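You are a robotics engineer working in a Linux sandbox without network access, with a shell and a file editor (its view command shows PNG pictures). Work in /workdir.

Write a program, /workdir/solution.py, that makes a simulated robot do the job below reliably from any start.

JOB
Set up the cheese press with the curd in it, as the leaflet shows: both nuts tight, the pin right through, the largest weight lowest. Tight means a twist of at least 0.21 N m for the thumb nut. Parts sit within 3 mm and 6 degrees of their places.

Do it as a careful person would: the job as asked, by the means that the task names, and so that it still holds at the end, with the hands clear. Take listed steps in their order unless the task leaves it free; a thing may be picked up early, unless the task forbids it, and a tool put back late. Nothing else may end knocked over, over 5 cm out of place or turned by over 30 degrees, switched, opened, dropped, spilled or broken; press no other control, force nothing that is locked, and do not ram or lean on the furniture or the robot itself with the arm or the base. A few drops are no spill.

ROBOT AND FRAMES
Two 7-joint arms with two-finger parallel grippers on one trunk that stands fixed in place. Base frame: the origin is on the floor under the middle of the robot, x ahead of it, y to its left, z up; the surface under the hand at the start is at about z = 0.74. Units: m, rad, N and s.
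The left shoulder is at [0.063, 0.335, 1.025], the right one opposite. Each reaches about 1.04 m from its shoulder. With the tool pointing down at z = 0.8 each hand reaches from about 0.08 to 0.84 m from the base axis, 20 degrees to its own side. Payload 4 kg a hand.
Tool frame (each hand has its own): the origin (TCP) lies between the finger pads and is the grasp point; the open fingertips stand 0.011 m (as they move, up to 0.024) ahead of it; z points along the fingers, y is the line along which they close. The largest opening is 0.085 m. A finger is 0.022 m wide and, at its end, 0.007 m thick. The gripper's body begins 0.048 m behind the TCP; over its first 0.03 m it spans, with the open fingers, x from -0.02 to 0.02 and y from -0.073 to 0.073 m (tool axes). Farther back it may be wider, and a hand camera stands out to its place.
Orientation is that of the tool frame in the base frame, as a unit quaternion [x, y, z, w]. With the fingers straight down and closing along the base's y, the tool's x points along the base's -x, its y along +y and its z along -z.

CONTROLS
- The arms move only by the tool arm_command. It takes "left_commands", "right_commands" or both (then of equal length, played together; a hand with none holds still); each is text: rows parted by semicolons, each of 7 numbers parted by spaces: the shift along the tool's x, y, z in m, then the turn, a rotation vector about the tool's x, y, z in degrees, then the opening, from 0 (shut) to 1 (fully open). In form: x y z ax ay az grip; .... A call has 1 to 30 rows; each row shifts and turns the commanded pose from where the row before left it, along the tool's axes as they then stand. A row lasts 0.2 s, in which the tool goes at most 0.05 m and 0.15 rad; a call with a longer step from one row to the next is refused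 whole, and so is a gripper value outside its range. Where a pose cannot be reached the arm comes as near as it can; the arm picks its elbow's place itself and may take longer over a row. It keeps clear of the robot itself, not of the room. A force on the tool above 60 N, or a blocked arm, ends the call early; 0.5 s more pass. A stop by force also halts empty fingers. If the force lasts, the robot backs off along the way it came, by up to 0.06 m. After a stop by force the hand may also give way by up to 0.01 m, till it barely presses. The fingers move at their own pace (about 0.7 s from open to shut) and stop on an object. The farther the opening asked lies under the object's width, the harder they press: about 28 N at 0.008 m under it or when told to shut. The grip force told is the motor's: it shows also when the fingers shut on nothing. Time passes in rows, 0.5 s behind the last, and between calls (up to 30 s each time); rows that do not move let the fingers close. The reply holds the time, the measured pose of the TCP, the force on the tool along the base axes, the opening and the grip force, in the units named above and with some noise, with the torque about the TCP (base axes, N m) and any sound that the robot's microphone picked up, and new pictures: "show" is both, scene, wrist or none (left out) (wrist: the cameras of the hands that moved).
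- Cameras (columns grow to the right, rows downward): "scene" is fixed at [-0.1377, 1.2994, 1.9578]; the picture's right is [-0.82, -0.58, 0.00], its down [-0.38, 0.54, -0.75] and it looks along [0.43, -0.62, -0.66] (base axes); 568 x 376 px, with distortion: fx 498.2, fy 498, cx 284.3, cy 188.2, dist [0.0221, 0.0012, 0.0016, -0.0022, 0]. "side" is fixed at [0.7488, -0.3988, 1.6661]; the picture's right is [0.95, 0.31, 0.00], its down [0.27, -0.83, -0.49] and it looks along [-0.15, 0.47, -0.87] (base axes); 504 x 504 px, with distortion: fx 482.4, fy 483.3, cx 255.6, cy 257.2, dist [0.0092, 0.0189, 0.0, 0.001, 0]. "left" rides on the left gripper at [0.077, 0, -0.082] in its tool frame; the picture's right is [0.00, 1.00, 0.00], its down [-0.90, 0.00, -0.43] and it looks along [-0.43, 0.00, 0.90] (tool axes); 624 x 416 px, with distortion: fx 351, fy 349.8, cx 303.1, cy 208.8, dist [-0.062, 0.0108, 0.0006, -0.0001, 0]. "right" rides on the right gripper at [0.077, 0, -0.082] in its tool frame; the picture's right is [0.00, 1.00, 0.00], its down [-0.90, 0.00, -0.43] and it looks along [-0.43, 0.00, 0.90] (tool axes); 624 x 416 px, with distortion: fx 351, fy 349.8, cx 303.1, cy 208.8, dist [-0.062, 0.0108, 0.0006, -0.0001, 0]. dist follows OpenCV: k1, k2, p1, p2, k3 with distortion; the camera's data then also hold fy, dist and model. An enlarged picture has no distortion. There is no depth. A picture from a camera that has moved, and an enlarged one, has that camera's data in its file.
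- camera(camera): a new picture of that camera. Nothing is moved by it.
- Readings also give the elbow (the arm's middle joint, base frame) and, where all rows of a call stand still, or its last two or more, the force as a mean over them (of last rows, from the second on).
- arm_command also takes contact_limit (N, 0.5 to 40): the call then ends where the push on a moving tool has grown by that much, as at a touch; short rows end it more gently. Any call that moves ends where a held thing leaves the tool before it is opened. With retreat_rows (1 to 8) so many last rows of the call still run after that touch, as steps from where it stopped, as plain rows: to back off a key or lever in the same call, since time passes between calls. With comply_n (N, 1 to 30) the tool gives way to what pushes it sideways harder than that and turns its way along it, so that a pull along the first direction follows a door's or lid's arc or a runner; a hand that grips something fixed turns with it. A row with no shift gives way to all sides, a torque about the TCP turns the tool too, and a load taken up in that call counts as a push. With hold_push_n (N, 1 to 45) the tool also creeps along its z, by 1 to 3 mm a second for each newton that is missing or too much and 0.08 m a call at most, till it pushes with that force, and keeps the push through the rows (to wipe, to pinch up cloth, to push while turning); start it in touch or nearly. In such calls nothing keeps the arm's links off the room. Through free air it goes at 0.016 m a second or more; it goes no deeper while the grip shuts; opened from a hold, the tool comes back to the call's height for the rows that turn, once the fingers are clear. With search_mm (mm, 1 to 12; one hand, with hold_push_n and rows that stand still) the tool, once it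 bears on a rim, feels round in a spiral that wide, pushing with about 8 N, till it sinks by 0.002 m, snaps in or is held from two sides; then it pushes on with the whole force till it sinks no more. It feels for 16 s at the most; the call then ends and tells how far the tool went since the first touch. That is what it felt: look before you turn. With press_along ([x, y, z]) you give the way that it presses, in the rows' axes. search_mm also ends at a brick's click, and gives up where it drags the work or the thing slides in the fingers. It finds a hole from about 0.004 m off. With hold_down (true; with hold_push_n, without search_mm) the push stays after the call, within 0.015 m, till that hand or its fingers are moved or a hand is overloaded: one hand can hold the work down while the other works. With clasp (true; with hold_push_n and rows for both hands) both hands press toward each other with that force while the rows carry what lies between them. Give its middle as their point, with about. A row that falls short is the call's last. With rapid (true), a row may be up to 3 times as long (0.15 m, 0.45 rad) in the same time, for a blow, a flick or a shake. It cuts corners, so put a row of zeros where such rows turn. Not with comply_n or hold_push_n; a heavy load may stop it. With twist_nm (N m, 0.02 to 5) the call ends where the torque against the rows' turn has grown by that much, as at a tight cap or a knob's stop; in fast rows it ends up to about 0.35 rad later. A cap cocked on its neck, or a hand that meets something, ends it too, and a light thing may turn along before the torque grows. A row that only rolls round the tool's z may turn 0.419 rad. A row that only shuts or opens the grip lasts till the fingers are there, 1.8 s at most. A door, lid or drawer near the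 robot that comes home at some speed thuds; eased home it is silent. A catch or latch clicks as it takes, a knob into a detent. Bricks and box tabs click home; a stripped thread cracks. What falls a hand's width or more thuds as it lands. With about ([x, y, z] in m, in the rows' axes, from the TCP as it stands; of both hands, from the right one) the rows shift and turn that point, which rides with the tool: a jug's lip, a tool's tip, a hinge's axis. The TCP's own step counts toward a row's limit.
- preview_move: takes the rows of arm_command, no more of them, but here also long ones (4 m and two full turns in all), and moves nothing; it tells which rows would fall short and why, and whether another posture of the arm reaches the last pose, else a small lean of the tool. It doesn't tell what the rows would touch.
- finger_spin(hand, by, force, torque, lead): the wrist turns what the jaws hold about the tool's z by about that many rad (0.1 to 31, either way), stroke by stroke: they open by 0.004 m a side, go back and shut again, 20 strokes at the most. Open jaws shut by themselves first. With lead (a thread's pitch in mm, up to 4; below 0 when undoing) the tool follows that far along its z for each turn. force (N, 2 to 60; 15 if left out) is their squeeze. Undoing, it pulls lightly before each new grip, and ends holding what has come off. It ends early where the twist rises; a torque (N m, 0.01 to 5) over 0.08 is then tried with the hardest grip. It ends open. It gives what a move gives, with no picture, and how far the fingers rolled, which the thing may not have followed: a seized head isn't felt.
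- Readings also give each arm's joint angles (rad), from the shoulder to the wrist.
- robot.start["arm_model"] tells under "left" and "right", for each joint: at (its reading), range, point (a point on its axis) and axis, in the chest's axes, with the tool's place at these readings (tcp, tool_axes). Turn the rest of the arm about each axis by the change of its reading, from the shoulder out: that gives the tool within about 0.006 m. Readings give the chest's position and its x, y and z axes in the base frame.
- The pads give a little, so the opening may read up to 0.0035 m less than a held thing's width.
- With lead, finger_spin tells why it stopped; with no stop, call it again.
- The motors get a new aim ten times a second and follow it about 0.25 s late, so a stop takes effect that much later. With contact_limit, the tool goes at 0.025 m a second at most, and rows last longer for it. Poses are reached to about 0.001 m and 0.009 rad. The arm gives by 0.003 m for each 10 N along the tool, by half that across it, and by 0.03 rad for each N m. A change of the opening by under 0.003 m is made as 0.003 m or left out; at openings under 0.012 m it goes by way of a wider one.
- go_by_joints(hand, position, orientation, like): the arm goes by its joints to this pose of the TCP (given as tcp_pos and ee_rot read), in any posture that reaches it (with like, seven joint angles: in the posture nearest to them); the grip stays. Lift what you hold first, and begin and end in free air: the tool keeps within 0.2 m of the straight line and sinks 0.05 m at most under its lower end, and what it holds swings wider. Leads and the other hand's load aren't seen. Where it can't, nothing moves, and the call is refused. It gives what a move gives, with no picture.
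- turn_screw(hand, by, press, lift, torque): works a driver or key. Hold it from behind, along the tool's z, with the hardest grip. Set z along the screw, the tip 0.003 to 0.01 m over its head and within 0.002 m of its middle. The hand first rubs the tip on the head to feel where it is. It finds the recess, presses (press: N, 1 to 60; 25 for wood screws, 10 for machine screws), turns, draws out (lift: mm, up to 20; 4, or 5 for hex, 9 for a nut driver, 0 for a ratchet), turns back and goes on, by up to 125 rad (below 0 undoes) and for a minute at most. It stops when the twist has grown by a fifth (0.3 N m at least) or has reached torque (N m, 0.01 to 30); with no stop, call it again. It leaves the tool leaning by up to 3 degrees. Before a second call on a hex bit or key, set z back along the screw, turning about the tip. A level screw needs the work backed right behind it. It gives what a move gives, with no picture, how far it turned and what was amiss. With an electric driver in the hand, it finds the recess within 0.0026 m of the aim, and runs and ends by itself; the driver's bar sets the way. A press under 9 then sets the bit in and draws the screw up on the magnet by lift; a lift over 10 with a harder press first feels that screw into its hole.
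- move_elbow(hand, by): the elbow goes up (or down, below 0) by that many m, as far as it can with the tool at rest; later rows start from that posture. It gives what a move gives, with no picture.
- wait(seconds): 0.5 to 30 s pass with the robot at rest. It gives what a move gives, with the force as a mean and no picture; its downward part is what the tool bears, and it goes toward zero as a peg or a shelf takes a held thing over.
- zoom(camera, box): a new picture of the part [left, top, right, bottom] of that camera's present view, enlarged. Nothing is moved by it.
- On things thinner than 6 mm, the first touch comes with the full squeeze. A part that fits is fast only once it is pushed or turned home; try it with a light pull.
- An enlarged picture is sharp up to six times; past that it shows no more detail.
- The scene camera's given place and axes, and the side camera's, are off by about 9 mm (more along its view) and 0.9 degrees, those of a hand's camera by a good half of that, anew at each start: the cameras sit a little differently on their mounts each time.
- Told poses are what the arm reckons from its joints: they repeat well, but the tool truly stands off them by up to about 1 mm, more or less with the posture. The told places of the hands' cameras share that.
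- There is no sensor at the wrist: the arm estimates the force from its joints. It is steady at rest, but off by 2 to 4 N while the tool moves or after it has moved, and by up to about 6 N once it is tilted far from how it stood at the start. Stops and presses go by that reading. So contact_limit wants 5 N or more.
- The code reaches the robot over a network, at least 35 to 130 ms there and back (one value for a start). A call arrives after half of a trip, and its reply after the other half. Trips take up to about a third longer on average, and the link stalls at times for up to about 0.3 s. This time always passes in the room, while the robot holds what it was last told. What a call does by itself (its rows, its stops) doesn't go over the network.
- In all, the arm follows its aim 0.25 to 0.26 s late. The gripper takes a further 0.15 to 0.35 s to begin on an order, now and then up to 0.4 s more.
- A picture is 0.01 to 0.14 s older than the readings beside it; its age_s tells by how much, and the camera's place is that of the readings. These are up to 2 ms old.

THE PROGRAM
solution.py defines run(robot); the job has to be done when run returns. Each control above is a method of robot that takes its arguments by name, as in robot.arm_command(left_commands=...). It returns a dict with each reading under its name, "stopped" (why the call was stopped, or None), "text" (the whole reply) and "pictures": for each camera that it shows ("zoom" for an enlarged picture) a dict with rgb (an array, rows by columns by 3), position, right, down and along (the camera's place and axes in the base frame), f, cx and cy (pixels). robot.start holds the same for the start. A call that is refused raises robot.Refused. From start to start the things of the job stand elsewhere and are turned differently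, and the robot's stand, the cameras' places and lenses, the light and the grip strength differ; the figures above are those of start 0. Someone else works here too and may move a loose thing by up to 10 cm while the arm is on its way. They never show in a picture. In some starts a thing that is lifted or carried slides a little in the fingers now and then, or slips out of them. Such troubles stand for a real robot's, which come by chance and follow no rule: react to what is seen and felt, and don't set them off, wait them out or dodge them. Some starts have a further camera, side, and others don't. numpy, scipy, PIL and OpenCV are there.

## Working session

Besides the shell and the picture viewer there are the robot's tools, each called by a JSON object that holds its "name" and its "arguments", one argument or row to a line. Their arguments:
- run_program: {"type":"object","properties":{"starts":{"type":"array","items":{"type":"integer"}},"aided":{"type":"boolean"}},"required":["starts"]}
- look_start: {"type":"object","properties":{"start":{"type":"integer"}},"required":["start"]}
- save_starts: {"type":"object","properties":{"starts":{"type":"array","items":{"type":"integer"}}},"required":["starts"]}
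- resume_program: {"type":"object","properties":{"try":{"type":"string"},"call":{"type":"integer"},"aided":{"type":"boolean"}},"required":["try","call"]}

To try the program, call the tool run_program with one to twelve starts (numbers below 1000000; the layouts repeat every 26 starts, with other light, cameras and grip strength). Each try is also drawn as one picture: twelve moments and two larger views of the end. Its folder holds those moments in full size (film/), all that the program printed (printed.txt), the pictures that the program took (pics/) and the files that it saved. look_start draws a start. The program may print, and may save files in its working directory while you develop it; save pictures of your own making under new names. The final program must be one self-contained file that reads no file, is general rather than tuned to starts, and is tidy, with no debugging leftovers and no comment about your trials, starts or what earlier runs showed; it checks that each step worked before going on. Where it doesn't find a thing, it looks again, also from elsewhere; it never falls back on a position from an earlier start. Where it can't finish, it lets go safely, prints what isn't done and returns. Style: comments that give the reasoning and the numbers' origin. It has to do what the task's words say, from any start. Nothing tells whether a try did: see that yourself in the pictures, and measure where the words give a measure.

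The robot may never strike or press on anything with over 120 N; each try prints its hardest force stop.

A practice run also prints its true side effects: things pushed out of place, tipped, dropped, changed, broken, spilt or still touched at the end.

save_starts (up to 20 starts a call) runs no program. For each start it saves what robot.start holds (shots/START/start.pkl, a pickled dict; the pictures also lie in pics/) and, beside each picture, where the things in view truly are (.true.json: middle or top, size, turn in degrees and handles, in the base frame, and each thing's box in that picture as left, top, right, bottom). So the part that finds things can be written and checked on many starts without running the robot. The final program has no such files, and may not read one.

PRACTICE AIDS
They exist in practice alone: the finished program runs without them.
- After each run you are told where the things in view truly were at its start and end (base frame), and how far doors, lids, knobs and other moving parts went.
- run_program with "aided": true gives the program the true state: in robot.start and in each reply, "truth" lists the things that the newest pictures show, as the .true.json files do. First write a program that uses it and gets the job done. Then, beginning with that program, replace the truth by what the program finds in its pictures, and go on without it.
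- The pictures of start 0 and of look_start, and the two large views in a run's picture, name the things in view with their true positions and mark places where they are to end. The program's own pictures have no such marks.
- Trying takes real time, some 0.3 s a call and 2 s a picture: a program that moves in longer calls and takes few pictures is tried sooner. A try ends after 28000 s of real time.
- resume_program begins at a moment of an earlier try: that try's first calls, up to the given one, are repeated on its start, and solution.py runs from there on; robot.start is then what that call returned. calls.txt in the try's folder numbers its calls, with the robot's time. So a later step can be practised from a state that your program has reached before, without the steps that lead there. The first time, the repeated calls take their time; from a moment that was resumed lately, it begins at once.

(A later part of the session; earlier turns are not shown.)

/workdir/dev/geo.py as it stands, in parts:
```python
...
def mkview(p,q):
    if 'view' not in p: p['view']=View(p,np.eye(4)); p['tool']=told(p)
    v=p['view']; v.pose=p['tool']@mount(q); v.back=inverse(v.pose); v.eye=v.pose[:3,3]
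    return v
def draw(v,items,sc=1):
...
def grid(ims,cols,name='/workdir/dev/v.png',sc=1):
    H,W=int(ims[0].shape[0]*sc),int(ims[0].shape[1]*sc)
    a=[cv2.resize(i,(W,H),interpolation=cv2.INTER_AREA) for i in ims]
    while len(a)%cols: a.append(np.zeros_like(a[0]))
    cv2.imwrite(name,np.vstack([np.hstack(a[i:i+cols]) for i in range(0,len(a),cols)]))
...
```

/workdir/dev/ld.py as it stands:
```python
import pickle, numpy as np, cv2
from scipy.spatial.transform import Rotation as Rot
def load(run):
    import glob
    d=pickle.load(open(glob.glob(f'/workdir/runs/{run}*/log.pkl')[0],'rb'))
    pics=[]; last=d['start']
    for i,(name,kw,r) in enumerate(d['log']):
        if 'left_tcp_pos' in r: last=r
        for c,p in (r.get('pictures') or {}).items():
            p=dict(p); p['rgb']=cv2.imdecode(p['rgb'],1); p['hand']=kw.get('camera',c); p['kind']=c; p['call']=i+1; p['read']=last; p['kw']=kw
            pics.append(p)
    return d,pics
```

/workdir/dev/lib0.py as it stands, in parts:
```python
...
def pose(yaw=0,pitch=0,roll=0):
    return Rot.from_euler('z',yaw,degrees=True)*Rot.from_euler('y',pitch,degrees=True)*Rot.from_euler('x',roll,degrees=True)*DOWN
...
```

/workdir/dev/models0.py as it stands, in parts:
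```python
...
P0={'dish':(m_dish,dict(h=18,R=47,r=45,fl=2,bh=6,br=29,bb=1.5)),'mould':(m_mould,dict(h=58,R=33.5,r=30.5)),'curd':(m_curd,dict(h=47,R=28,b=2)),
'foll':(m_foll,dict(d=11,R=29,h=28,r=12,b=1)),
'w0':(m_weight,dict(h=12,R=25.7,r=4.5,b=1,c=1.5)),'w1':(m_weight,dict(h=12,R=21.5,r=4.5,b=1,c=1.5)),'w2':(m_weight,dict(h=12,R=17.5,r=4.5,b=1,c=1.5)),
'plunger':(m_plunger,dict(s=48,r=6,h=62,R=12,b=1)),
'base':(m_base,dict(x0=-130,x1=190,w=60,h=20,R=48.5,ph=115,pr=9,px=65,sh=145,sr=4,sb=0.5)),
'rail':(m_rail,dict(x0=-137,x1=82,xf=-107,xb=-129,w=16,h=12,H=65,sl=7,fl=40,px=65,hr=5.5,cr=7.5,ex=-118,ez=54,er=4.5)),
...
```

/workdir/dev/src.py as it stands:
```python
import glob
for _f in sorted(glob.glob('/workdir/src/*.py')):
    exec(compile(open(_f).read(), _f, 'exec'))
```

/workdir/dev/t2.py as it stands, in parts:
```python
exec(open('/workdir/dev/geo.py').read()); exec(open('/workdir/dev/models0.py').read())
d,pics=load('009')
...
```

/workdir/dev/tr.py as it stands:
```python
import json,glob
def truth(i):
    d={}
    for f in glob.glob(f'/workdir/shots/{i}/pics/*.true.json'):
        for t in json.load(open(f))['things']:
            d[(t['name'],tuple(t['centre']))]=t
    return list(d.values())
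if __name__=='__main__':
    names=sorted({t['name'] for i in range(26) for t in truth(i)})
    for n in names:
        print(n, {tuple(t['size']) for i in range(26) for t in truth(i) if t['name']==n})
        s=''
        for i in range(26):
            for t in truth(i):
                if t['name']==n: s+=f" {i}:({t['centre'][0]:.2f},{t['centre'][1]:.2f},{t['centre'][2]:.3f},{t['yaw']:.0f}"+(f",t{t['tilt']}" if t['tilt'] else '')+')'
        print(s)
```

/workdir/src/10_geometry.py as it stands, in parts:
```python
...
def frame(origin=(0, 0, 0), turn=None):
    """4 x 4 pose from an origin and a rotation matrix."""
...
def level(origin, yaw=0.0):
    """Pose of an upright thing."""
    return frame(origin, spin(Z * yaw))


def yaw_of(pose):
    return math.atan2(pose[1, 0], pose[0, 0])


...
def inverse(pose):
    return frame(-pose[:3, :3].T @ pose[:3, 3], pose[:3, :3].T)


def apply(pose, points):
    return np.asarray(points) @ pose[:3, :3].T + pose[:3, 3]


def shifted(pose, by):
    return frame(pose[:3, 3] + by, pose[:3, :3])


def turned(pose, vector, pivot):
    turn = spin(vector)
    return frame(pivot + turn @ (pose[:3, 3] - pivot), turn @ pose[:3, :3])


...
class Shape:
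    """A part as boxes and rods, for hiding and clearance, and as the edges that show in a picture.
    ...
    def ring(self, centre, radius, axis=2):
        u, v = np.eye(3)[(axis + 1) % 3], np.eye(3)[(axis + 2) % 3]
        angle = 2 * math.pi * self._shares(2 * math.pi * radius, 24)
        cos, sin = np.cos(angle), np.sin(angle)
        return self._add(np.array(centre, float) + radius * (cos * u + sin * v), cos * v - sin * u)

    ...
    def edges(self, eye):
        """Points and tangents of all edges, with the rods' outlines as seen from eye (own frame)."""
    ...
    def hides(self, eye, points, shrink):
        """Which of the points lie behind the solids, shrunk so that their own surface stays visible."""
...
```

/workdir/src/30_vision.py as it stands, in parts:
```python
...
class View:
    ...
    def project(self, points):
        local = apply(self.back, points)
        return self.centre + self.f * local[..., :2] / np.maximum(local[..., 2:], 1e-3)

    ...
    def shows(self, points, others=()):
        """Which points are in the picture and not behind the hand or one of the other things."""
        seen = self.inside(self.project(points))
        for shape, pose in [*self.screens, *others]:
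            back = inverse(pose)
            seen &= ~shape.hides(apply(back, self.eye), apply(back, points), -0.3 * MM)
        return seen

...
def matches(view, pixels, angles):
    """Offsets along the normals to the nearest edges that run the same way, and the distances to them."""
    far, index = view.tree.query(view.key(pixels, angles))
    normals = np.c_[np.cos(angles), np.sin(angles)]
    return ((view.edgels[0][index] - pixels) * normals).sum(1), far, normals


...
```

View /workdir/dev/v.png

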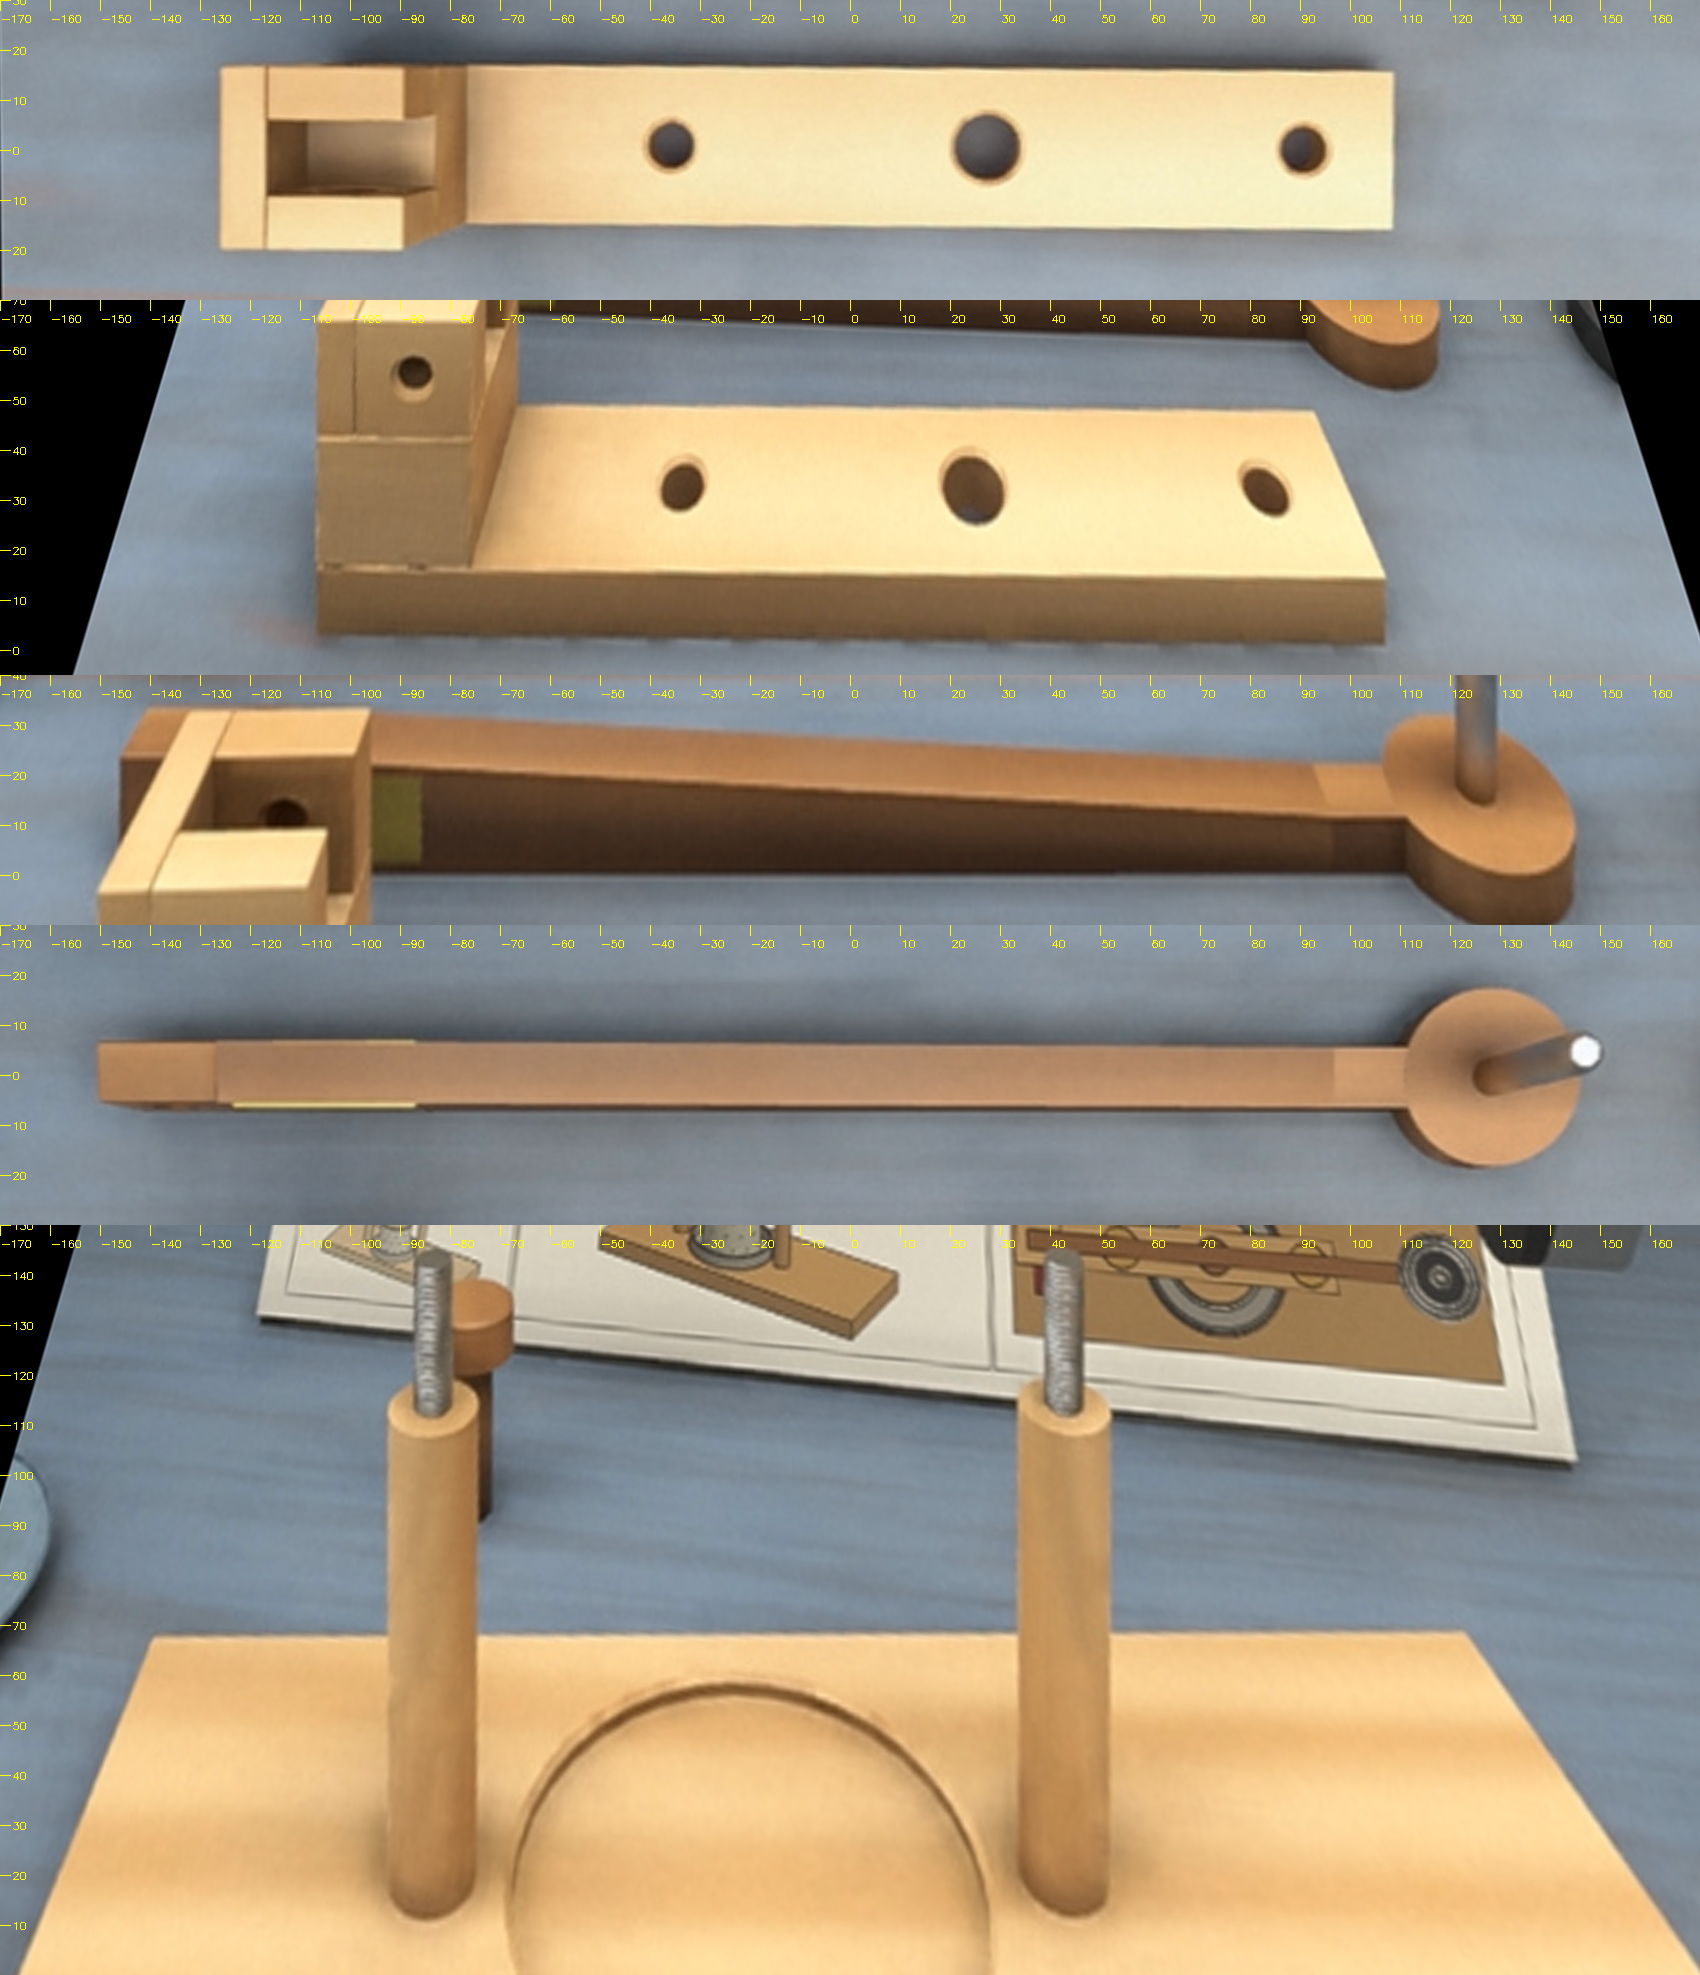

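```bash
cd /workdir; cat > dev/jf.py <<'E'
exec(open('/workdir/dev/geo.py').read()); exec(open('/workdir/dev/models0.py').read())
def joint(pics,objs,q,fixed,tols,station=True,verbose=True):
    """objs: name -> dict(build,p,pose,idx,yaw). Solves mount, poses, shape parameters and small per-station errors."""
    q=np.array(q,float); st={}
    def stn(p): return id(p['read'])
    for o in objs.values():
        for i in o['idx']: st.setdefault(stn(pics[i]),np.zeros(6))
    def getview(i,q,s):
        v=mkview(pics[i],q); v.pose=shifted(turned(v.pose,s[3:]*DEG,v.eye),s[:3]*MM); v.back=inverse(v.pose); v.eye=v.pose[:3,3]; return v
    for tol in tols:
        col={};n=6
        for k in st: col[k]=n;n+=6
        for nm,o in objs.items(): col[nm]=n; n+=3+len(o['p'])
        N=np.zeros((n,n));g=np.zeros(n); sup={}
        N[np.arange(6),np.arange(6)]+=1e-3
        for k,s in st.items():
            w=np.array([1/0.3**2]*3+[1/0.03**2]*3)*(1 if station else 1e4); i=col[k]+np.arange(6); N[i,i]+=w; g[i]-=w*s
        for nm,o in objs.items():
            keys=list(o['p']); sh=o['build'](o['p']); shs=[o['build']({**o['p'],k:o['p'][k]+1e-4}) for k in keys]
            c=col[nm]; N[c+np.arange(3),c+np.arange(3)]+=[1e-2,1e-2,1e-1 if o['yaw'] else 1e9]
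            for j,k in enumerate(keys): N[c+3+j,c+3+j]+=1e9 if k in fixed.get(nm,'').split() else 3
            for i in o['idx']:
                s=st[stn(pics[i])]; v=getview(i,q,s); pose=o['pose']; eye=apply(inverse(pose),v.eye)
                P,T=sh.edges(eye); W=apply(pose,P)
                keep=~sh.hides(eye,P,.35*MM)&v.shows(W,[(b['shape'],b['pose']) for a,b in objs.items() if a!=nm and 'shape' in b])
                if keep.sum()<10: continue
                P,T,W=P[keep],T[keep],W[keep]; px=v.project(W); al=v.project(W+1e-4*T@pose[:3,:3].T)-px; an=np.arctan2(al[:,0],-al[:,1])
                off,far,nr=matches(v,px,an); scale=v.f/np.linalg.norm(W[0]-v.eye)*MM
                t=max(tol*scale,0.8); w=(far<t+2)/(1+(2*off/t)**2)**2/ (0.5**2)/8
                sup.setdefault(nm,[]).append(((far<3)&(abs(off)<1)).mean())
                J=[]
                for k in range(6): J.append((getview(i,q+1e-4*np.eye(6)[k],s).project(W)-px))
                for k in range(6): J.append((getview(i,q,s+1e-4*np.eye(6)[k]).project(W)-px))
                v=getview(i,q,s)
                J+=[v.project(W+X*1e-7)-px,v.project(W+Y*1e-7)-px,v.project(apply(turned(pose,Z*1e-4*DEG,pose[:3,3]),P))-px]
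                for s2 in shs:
                    P2=s2.edges(eye)[0]
                    J.append(v.project(apply(pose,P2[keep]))-px if len(P2)==len(keep) else 0*px)
                J=np.array([(j*nr).sum(1) for j in J]).T*1e4
                ix=np.r_[np.arange(6),col[stn(pics[i])]+np.arange(6),c+np.arange(3+len(keys))]
                N[np.ix_(ix,ix)]+=J.T@(J*w[:,None]); g[ix]+=J.T@(off*w)
        x=np.linalg.solve(N,g); q=q+x[:6]
        for k in st: st[k]=st[k]+x[col[k]:col[k]+6]
        for nm,o in objs.items():
            c=col[nm]; o['pose']=shifted(turned(o['pose'],Z*x[c+2]*DEG,o['pose'][:3,3]),np.r_[x[c:c+2],0]*MM)
            o['p']={k:v+x[c+3+j] for j,(k,v) in enumerate(o['p'].items())}; o['shape']=o['build'](o['p'])
        if verbose: print(tol,q,np.std([s for s in st.values()],0),{k:round(float(np.mean(v)),2) for k,v in sup.items()})
    for nm,o in objs.items(): print(nm,o['pose'][:2,3]*1000,round(yaw_of(o['pose'])/DEG,2),' '.join(f'{k}={v:.2f}' for k,v in o['p'].items()))
    print('sd',np.sqrt(np.diag(np.linalg.inv(N))[:6]))
    return q,{i:st[stn(pics[i])] for o in objs.values() for i in o['idx']},getview
if __name__=='__main__':
    d,pics=load('009')
    P0['base'][1].update(x0=-140,x1=180,px=64,ph=114,R=48.5); P0['rail'][1].update(px=64,h=14,xf=-106,ex=-117.5,ez=53,sl=6.7,hr=5.7,cr=7.6); P0['arm'][1].update(x0=-11.5,x1=11.5,L=267.5,x2=235,h=22,ez=11)
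    def ob(n,xy,yaw,idx,off=0,free=False):
        return dict(build=P0[n][0],p=dict(P0[n][1]),pose=level([*xy,0.74],yaw*DEG)@frame([off*MM,0,0]),idx=idx,yaw=free)
    L={'dish':ob('dish',(0.530,0.300),0,[9,15,21,27,32,37]),'mould':ob('mould',(0.531,0.427),0,[10,16,22,33,38]),'curd':ob('curd',(0.660,0.332),0,[11,17,23,29,39]),
       'foll':ob('foll',(0.670,0.5),0,[18,24,40]),'base':ob('base',(0.606,0.065),-82,[43,44,45,46,49,50,51,52,55,56,57,58],-20,True),'plunger':ob('plunger',(0.719,0.172),0,[53,59]),
       'rail':ob('rail',(0.424,0.054),-88,[61,62,63,67,68,69,73,74,75,79,80,81],27.5,True),'arm':ob('arm',(0.480,0.047),-90,[61,64,65,67,70,71,73,76,77,79,82,83],-137,True),
       'nut':ob('nut',(0.446,0.299),78,[13,19,25,30,35,41],0,True)}
    fixed={'dish':'h R','mould':'h R','curd':'h R','foll':'h R','base':'w sh','rail':'H w','arm':'R ph','plunger':'h R','nut':'h'}
    keep={k:dict(v['p']) for k,v in L.items()}
    q,_,_=joint(pics,L,[0.62,-1.98,-4,0.03,-0.43,0.09],{k:' '.join(v['p']) for k,v in L.items()},[3,3,2,2,1.5,1.5,1,1],False)
    q,st,gv=joint(pics,L,q,fixed,[1.5,1.5,1,1,1,.7,.7,.5,.5,.4,.3,.3])
    pickle.dump((q,st,{k:(o['pose'],o['p']) for k,o in L.items()}),open('/workdir/dev/jfL.pkl','wb'))
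    grid([draw(gv(i,q,st[i]),[(L[n]['shape'],L[n]['pose'])]) for n,i in (('dish',15),('mould',16),('foll',40),('base',43),('base',45),('rail',68),('rail',74),('arm',76),('arm',71))],3)
E
time python3 dev/jf.py | cut -c1-260
```

```text
3 [ 1.14 -1.92 -5.13 -0.01 -0.52  0.14] [0. 0. 0. 0. 0. 0.] {'dish': 0.29, 'mould': 0.34, 'curd': 0.31, 'foll': 0.34, 'base': 0.36, 'plunger': 0.34, 'rail': 0.34, 'arm': 0.48, 'nut': 0.38}
3 [ 1.29 -1.87 -5.76 -0.03 -0.55  0.16] [0.01 0.01 0.   0.   0.   0.  ] {'dish': 0.3, 'mould': 0.44, 'curd': 0.34, 'foll': 0.32, 'base': 0.54, 'plunger': 0.38, 'rail': 0.52, 'arm': 0.57, 'nut': 0.44}
2 [ 1.34 -1.77 -5.98 -0.03 -0.56  0.17] [0.01 0.   0.   0.   0.   0.  ] {'dish': 0.32, 'mould': 0.49, 'curd': 0.34, 'foll': 0.23, 'base': 0.68, 'plunger': 0.49, 'rail': 0.65, 'arm': 0.59, 'nut': 0.49}
2 [ 1.33 -1.73 -6.08 -0.04 -0.55  0.18] [0.01 0.   0.   0.   0.   0.  ] {'dish': 0.35, 'mould': 0.55, 'curd': 0.38, 'foll': 0.23, 'base': 0.7, 'plunger': 0.47, 'rail': 0.71, 'arm': 0.6, 'nut': 0.51}
1.5 [ 1.34 -1.71 -6.13 -0.04 -0.56  0.18] [0. 0. 0. 0. 0. 0.] {'dish': 0.36, 'mould': 0.58, 'curd': 0.41, 'foll': 0.23, 'base': 0.7, 'plunger': 0.59, 'rail': 0.74, 'arm': 0.62, 'nut': 0.53}
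1.5 [ 1.34 -1.68 -6.17 -0.04 -0.56  0.18] [0. 0. 0. 0. 0. 0.] {'dish': 0.38, 'mould': 0.6, 'curd': 0.43, 'foll': 0.23, 'base': 0.7, 'plunger': 0.73, 'rail': 0.75, 'arm': 0.64, 'nut': 0.56}
1 [ 1.36 -1.66 -6.16 -0.04 -0.56  0.18] [0. 0. 0. 0. 0. 0.] {'dish': 0.39, 'mould': 0.6, 'curd': 0.46, 'foll': 0.24, 'base': 0.7, 'plunger': 0.74, 'rail': 0.76, 'arm': 0.64, 'nut': 0.58}
1 [ 1.35 -1.66 -6.16 -0.04 -0.56  0.18] [0. 0. 0. 0. 0. 0.] {'dish': 0.4, 'mould': 0.6, 'curd': 0.47, 'foll': 0.24, 'base': 0.7, 'plunger': 0.74, 'rail': 0.77, 'arm': 0.65, 'nut': 0.58}
dish [530.02 300.08] 0.0 h=18.00 R=47.00 r=45.00 fl=2.00 bh=6.00 br=29.00 bb=1.50
mould [531.17 427.92] -0.0 h=58.00 R=33.50 r=30.50
curd [660.28 331.77] -0.0 h=47.00 R=28.00 b=2.00
foll [671.48 502.18] -0.0 d=11.00 R=29.00 h=28.00 r=12.00 b=1.00
base [603.34  85.3 ] -81.81 x0=-140.00 x1=180.00 w=60.00 h=20.00 R=48.50 ph=114.00 pr=9.00 px=64.00 sh=145.00 sr=4.00 sb=0.50
plunger [720.16 172.7 ] -0.0 s=48.00 r=6.00 h=62.00 R=12.00 b=1.00
rail [425.22  26.24] -88.49 x0=-137.00 x1=82.00 xf=-106.00 xb=-129.00 w=16.00 h=14.00 H=65.00 sl=6.70 fl=40.00 px=64.00 hr=5.70 cr=7.60 ex=-117.50 ez=53.00 er=4.50
arm [480.88 183.69] -90.17 x0=-11.50 x1=11.50 x2=235.00 L=267.50 w=6.00 h=22.00 d=12.00 R=18.00 ez=11.00 er=4.50 ph=58.00 pr=4.00 pb=1.50
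nut [445.78 299.41] 77.54 z0=3.00 h=14.00 R=14.00 r=4.30 b=0.70 c=0.60
sd [0.03 0.03 0.02 0.   0.01 0.01]
1.5 [ 0.43 -1.72 -6.34 -0.04 -0.4   0.01] [0.16 0.11 0.21 0.03 0.03 0.01] {'dish': 0.42, 'mould': 0.59, 'curd': 0.48, 'foll': 0.24, 'base': 0.7, 'plunger': 0.75, 'rail': 0.76, 'arm': 0.65, 'nut': 0.59}
1.5 [ 0.3  -1.76 -6.4  -0.04 -0.38 -0.01] [0.18 0.14 0.29 0.04 0.03 0.02] {'dish': 0.59, 'mould': 0.63, 'curd': 0.64, 'foll': 0.39, 'base': 0.76, 'plunger': 0.89, 'rail': 0.84, 'arm': 0.82, 'nut': 0.71}
1 [ 0.36 -1.78 -6.37 -0.04 -0.39  0.01] [0.15 0.14 0.34 0.04 0.02 0.01] {'dish': 0.68, 'mould': 0.63, 'curd': 0.78, 'foll': 0.51, 'base': 0.81, 'plunger': 0.9, 'rail': 0.85, 'arm': 0.89, 'nut': 0.78}
1 [ 0.38 -1.78 -6.35 -0.04 -0.4   0.02] [0.15 0.16 0.39 0.04 0.02 0.02] {'dish': 0.69, 'mould': 0.63, 'curd': 0.85, 'foll': 0.54, 'base': 0.82, 'plunger': 0.9, 'rail': 0.85, 'arm': 0.9, 'nut': 0.79}
1 [ 0.41 -1.79 -6.34 -0.04 -0.4   0.03] [0.15 0.17 0.42 0.04 0.02 0.02] {'dish': 0.69, 'mould': 0.64, 'curd': 0.85, 'foll': 0.55, 'base': 0.83, 'plunger': 0.9, 'rail': 0.85, 'arm': 0.9, 'nut': 0.79}
0.7 [ 0.44 -1.78 -6.29 -0.04 -0.41  0.03] [0.13 0.16 0.41 0.03 0.01 0.01] {'dish': 0.71, 'mould': 0.65, 'curd': 0.85, 'foll': 0.56, 'base': 0.84, 'plunger': 0.9, 'rail': 0.85, 'arm': 0.9, 'nut': 0.79}
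0.7 [ 0.46 -1.77 -6.25 -0.04 -0.41  0.04] [0.13 0.16 0.41 0.03 0.01 0.01] {'dish': 0.72, 'mould': 0.65, 'curd': 0.85, 'foll': 0.58, 'base': 0.84, 'plunger': 0.9, 'rail': 0.85, 'arm': 0.9, 'nut': 0.8}
0.5 [ 0.47 -1.76 -6.18 -0.04 -0.41  0.04] [0.12 0.15 0.36 0.03 0.01 0.01] {'dish': 0.74, 'mould': 0.65, 'curd': 0.85, 'foll': 0.59, 'base': 0.85, 'plunger': 0.9, 'rail': 0.85, 'arm': 0.91, 'nut': 0.83}
0.5 [ 0.48 -1.76 -6.13 -0.04 -0.41  0.04] [0.12 0.15 0.34 0.03 0.01 0.01] {'dish': 0.74, 'mould': 0.66, 'curd': 0.85, 'foll': 0.6, 'base': 0.84, 'plunger': 0.89, 'rail': 0.85, 'arm': 0.9, 'nut': 0.88}
0.4 [ 0.5  -1.75 -6.06 -0.04 -0.42  0.04] [0.12 0.14 0.31 0.02 0.01 0.01] {'dish': 0.74, 'mould': 0.65, 'curd': 0.85, 'foll': 0.6, 'base': 0.85, 'plunger': 0.89, 'rail': 0.84, 'arm': 0.9, 'nut': 0.91}
0.3 [ 0.52 -1.74 -5.98 -0.04 -0.42  0.05] [0.11 0.13 0.26 0.02 0.01 0.01] {'dish': 0.72, 'mould': 0.66, 'curd': 0.85, 'foll': 0.61, 'base': 0.85, 'plunger': 0.89, 'rail': 0.84, 'arm': 0.9, 'nut': 0.91}
0.3 [ 0.53 -1.73 -5.92 -0.04 -0.42  0.05] [0.11 0.13 0.24 0.02 0.01 0.01] {'dish': 0.71, 'mould': 0.65, 'curd': 0.85, 'foll': 0.61, 'base': 0.84, 'plunger': 0.89, 'rail': 0.84, 'arm': 0.9, 'nut': 0.91}
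dish [530.18 300.04] 0.0 h=18.00 R=47.00 r=44.53 fl=4.00 bh=9.13 br=29.28 bb=2.19
mould [530.83 427.69] -0.0 h=58.00 R=33.50 r=30.45
curd [660.53 332.12] -0.0 h=47.00 R=28.00 b=2.96
foll [670.25 501.08] -0.0 d=11.92 R=29.00 h=28.00 r=12.04 b=-0.02
base [602.9  85.1] -81.65 x0=-139.96 x1=179.98 w=60.00 h=19.77 R=48.15 ph=115.08 pr=8.95 px=64.03 sh=145.00 sr=3.96 sb=0.33
plunger [719.19 172.91] -0.0 s=47.76 r=5.96 h=62.00 R=12.00 b=1.02
rail [425.28  26.23] -88.32 x0=-137.11 x1=82.10 xf=-105.45 xb=-129.30 w=16.00 h=13.87 H=65.00 sl=6.74 fl=40.25 px=64.17 hr=5.77 cr=7.79 ex=-117.36 ez=53.04 er=4.76
arm [480.18 183.89] -89.94 x0=-11.48 x1=14.58 x2=236.17 L=267.53 w=6.06 h=23.87 d=11.93 R=18.00 ez=11.93 er=4.77 ph=58.00 pr=3.98 pb=1.48
nut [445.83 299.04] 77.7 z0=4.75 h=14.00 R=14.06 r=4.37 b=0.79 c=0.49
sd [0.19 0.11 0.1  0.01 0.03 0.04]
real	0m13.692s
user	0m13.730s
sys	0m0.471s
```

View /workdir/dev/v.png

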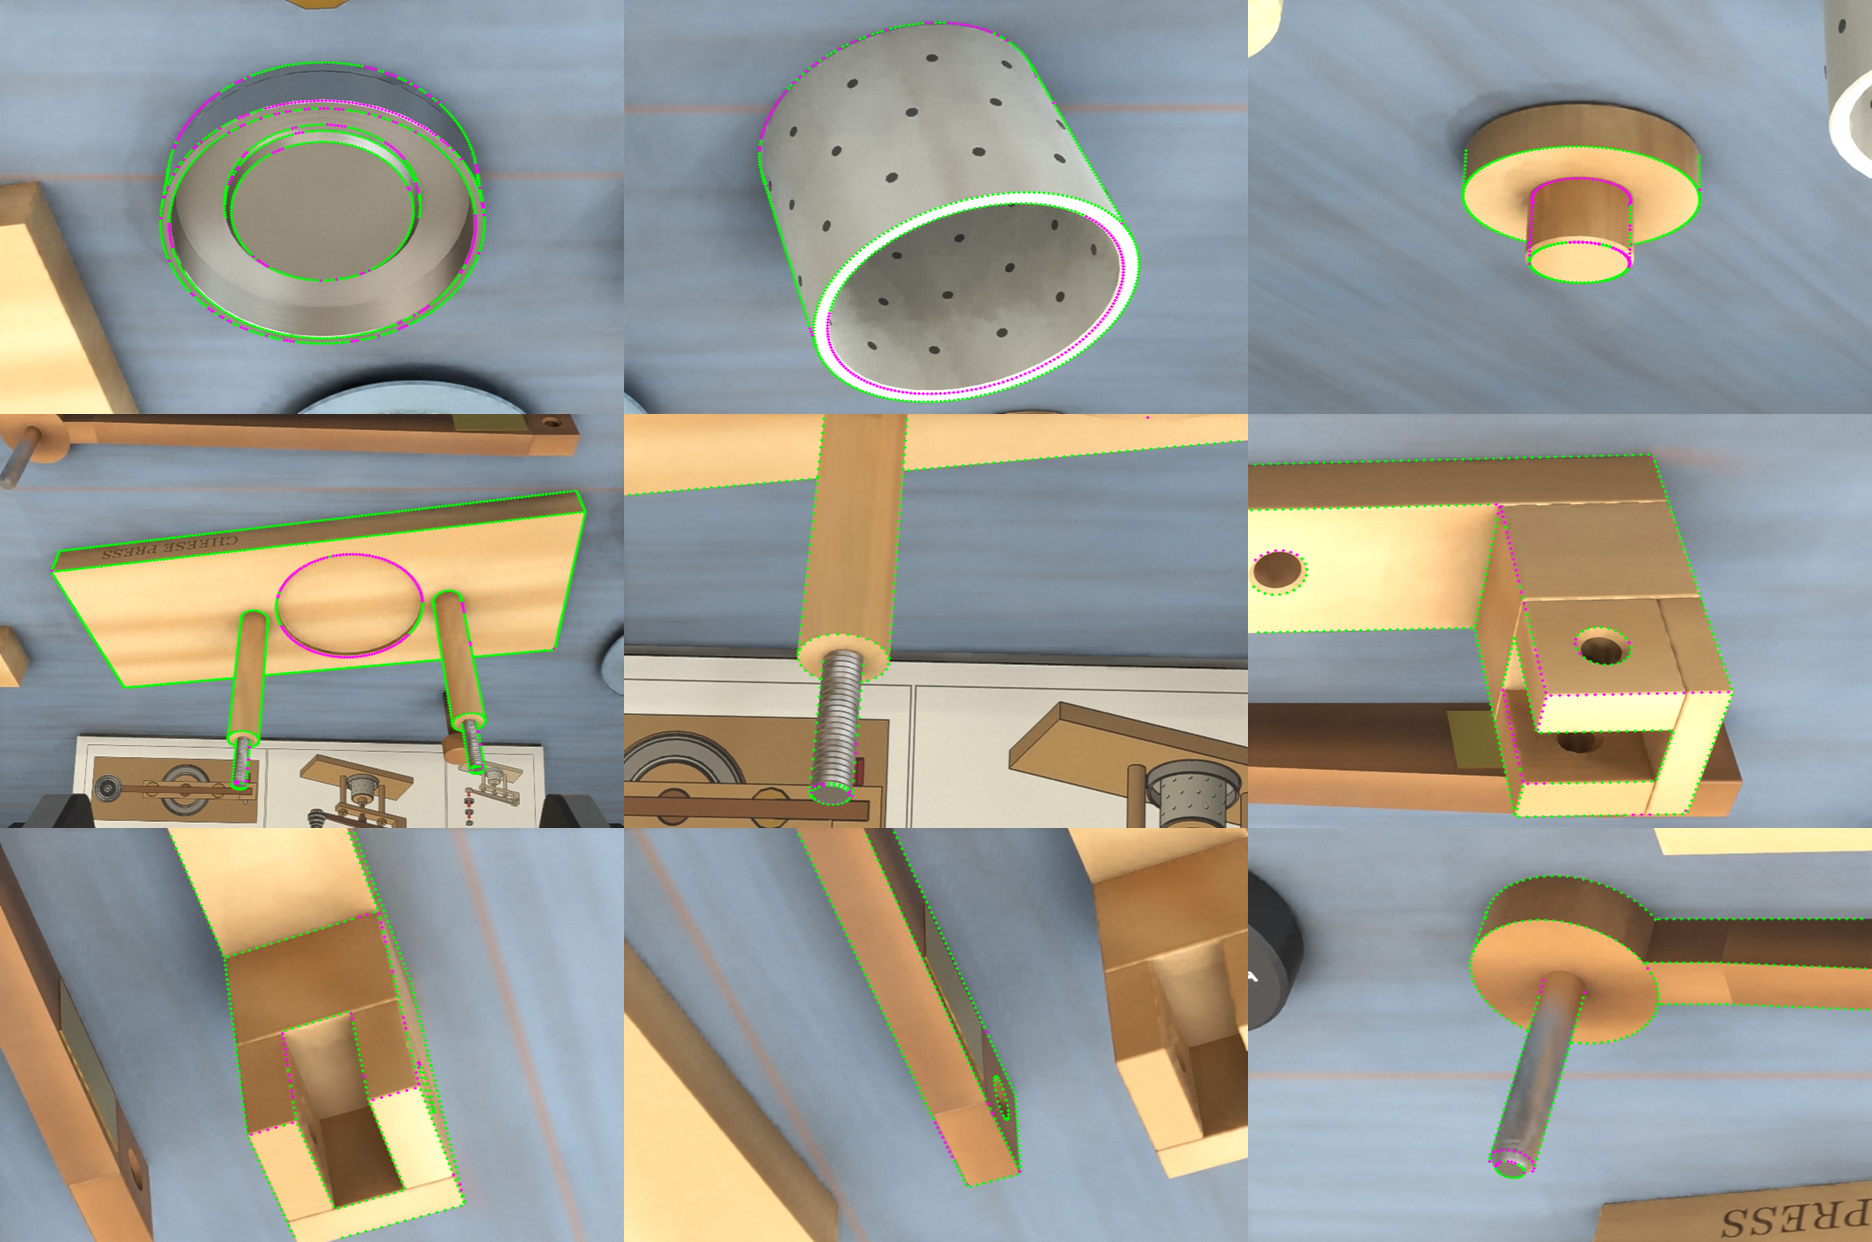

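```bash
cd /workdir; cat > dev/jf2.py <<'E'
exec(open('/workdir/dev/jf.py').read().split("if __name__")[0])
d,pics=load('009')
q,st,old=pickle.load(open('/workdir/dev/jfL.pkl','rb'))
def m_mould2(p): return Shape(1).rod((0,p['h']),p['R'],bore=p['r']).ring((0,0,p['h']),p['r']+p['c']).ring((0,0,p['h']-p['d']),p['r']).ring((0,0,0),p['r0'])
def m_dish2(p): return Shape(1).rod((0,p['h']),p['R'],bore=p['r'],bevel=(0,0)).ring((0,0,p['h']),p['r']).rod((p['fl'],p['bh']),p['br'],bevel=(0,p['bb'])).rod((0,p['fl']),p['r'],edges=False).ring((0,0,p['fl']),p['r2'])
def m_base2(p):
    s=Shape(2).box((p['x0'],p['x1']),(-p['w'],p['w']),(0,p['h']-4),edges=False).box((p['x0'],p['x1']),(-p['w'],p['w']),(0,p['h'])); s.boxes.pop()
    s.rod((p['h']-4,p['h']),60,bore=p['R'],edges=False).ring((0,0,p['h']-p['c']),p['R']).ring((0,0,p['h']),p['R']+p['c']).ring((0,0,p['fl']),p['R'])
    for k in (-1,1):
        s.rod((p['h'],p['ph']),p['pr'],at=(k*p['px'],0)).rod((p['ph'],p['sh']),p['sr'],at=(k*p['px'],0),bevel=(None,p['sb']))
    return s
def ob(n,idx,free=False,build=None,**k):
    return dict(build=build or P0[n][0],p={**old[n][1],**k},pose=old[n][0],idx=idx,yaw=free)
L={'dish':ob('dish',[9,15,21,27,32,37],build=m_dish2,r2=44.5),'mould':ob('mould',[10,16,22,33,38],build=m_mould2,r=30,c=1,d=1,r0=30),'curd':ob('curd',[11,17,23,29,39]),
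   'foll':ob('foll',[18,24,40],r=13,b=1),'base':ob('base',[43,44,45,46,49,50,51,52,55,56,57,58],True,m_base2,c=1,fl=16,R=48),'plunger':ob('plunger',[53,59]),
   'rail':ob('rail',[61,62,63,67,68,69,73,74,75,79,80,81],True),'arm':ob('arm',[61,64,65,67,70,71,73,76,77,79,82,83],True,pb=1),'nut':ob('nut',[13,19,25,30,35,41],True)}
fixed={'dish':'h R','mould':'h R','curd':'h R','foll':'h R','base':'w sh x0 x1','rail':'H w','arm':'R ph','plunger':'h R','nut':'h'}
q,st,gv=joint(pics,L,q,fixed,[.7,.7,.5,.5,.4,.3,.3,.3,.25,.25,.2,.2,.2,.2],verbose=False); print(q)
ims=[draw(gv(i,q,st[i]),[(L[n]['shape'],L[n]['pose'])]) for n,i in (('dish',37),('mould',38),('base',46))]
def ob(n,xy,yaw,idx,off=0,free=False):
    return dict(build=P0[n][0],p=dict(P0[n][1]),pose=level([*xy,0.74],yaw*DEG)@frame([0,off*MM,0]),idx=idx,yaw=free)
P0['nut'][1].update(old['nut'][1])
Rr={'w0':ob('w0',(0.4823,-0.3239),0,[86,93,100,107,114]),'w1':ob('w1',(0.473,-0.1623),0,[87,94,101,108,115]),'w2':ob('w2',(0.4016,-0.2927),0,[88,95,102,109,116]),
'nut':ob('nut',(0.465,-0.246),10,[85,92,99,106,113],0,True),'pin':ob('pin',(0.488,-0.188),-70,[89,96,103,110,117],-12,True)}
q2,_,_=joint(pics,Rr,[6.2,-5.08,0.77,-0.07,-0.13,-0.14],{k:' '.join(v['p']) for k,v in Rr.items()},[3,3,2,2,1.5,1.5,1,1],False,False)
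q2,st2,gv=joint(pics,Rr,q2,{'w0':'h','w1':'h','w2':'h','nut':'h R z0','pin':'z'},[2,1.5,1.5,1,1,1,.7,.7,.5,.5,.4,.3,.3,.2,.2],verbose=False); print(q2)
ims+=[draw(gv(i,q2,st2[i]),[(Rr[n]['shape'],Rr[n]['pose'])]) for n,i in (('w0',93),('pin',96),('pin',89))]
pickle.dump({'left':q,'right':q2},open('/workdir/dev/ba009.pkl','wb'))
grid(ims,3)
E
time python3 dev/jf2.py | cut -c1-260
```

```text
dish [530.18 300.05] 0.0 h=18.00 R=47.00 r=44.49 fl=4.34 bh=9.14 br=29.27 bb=2.20 r2=44.01
mould [530.92 427.59] -0.0 h=58.00 R=33.50 r=29.90 c=1.10 d=0.74 r0=30.64
curd [660.44 332.07] -0.0 h=47.00 R=28.00 b=2.97
foll [670.18 500.87] -0.0 d=11.97 R=29.00 h=28.00 r=13.03 b=1.00
base [603.07  85.09] -81.66 x0=-139.96 x1=179.98 w=60.00 h=20.06 R=47.96 ph=115.29 pr=8.95 px=64.06 sh=145.00 sr=3.97 sb=0.10 c=1.43 fl=15.46
plunger [719.47 172.89] -0.0 s=47.89 r=5.94 h=62.00 R=12.00 b=1.01
rail [425.31  26.23] -88.34 x0=-137.05 x1=82.08 xf=-105.42 xb=-129.23 w=16.00 h=13.84 H=65.00 sl=6.74 fl=40.20 px=64.14 hr=5.77 cr=7.78 ex=-117.32 ez=52.98 er=4.76
arm [480.2  183.79] -89.95 x0=-11.48 x1=15.08 x2=235.93 L=267.39 w=6.06 h=23.84 d=11.92 R=18.00 ez=11.96 er=4.77 ph=58.00 pr=3.98 pb=1.48
nut [445.89 299.06] 77.69 z0=4.74 h=14.00 R=14.05 r=4.36 b=0.79 c=0.50
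sd [0.19 0.11 0.11 0.01 0.03 0.04]
[ 0.56 -1.73 -5.8  -0.04 -0.43  0.06]
w0 [ 482.08 -322.97] -0.0 h=12.00 R=25.70 r=4.50 b=1.00 c=1.50
w1 [ 472.84 -163.28] -0.0 h=12.00 R=21.50 r=4.50 b=1.00 c=1.50
w2 [ 402.3  -292.25] 0.0 h=12.00 R=17.50 r=4.50 b=1.00 c=1.50
nut [ 465.3 -245.7] 8.96 z0=4.75 h=14.00 R=14.06 r=4.37 b=0.79 c=0.49
pin [ 475.97 -193.44] -70.17 L=42.00 r=3.00 z=7.50 R=7.50 hl=18.00 tr=1.50 tl=4.00
sd [0.09 0.06 0.04 0.01 0.02 0.03]
w0 [ 482.67 -326.4 ] -0.0 h=12.00 R=26.94 r=4.75 b=1.20 c=1.50
w1 [ 473.49 -159.65] -0.0 h=12.00 R=22.56 r=4.76 b=1.18 c=1.49
w2 [ 399.43 -294.09] 0.0 h=12.00 R=18.27 r=4.66 b=1.19 c=1.46
nut [ 465.34 -245.25] 10.15 z0=4.75 h=14.00 R=14.06 r=4.82 b=0.86 c=0.05
pin [ 476.34 -191.12] -70.43 L=42.07 r=3.05 z=7.50 R=7.40 hl=17.87 tr=0.95 tl=2.41
sd [0.24 0.17 0.25 0.02 0.05 0.08]
[ 6.67 -4.16 -8.34 -0.02 -0.18 -0.04]
real	0m14.315s
user	0m15.313s
sys	0m0.776s
```

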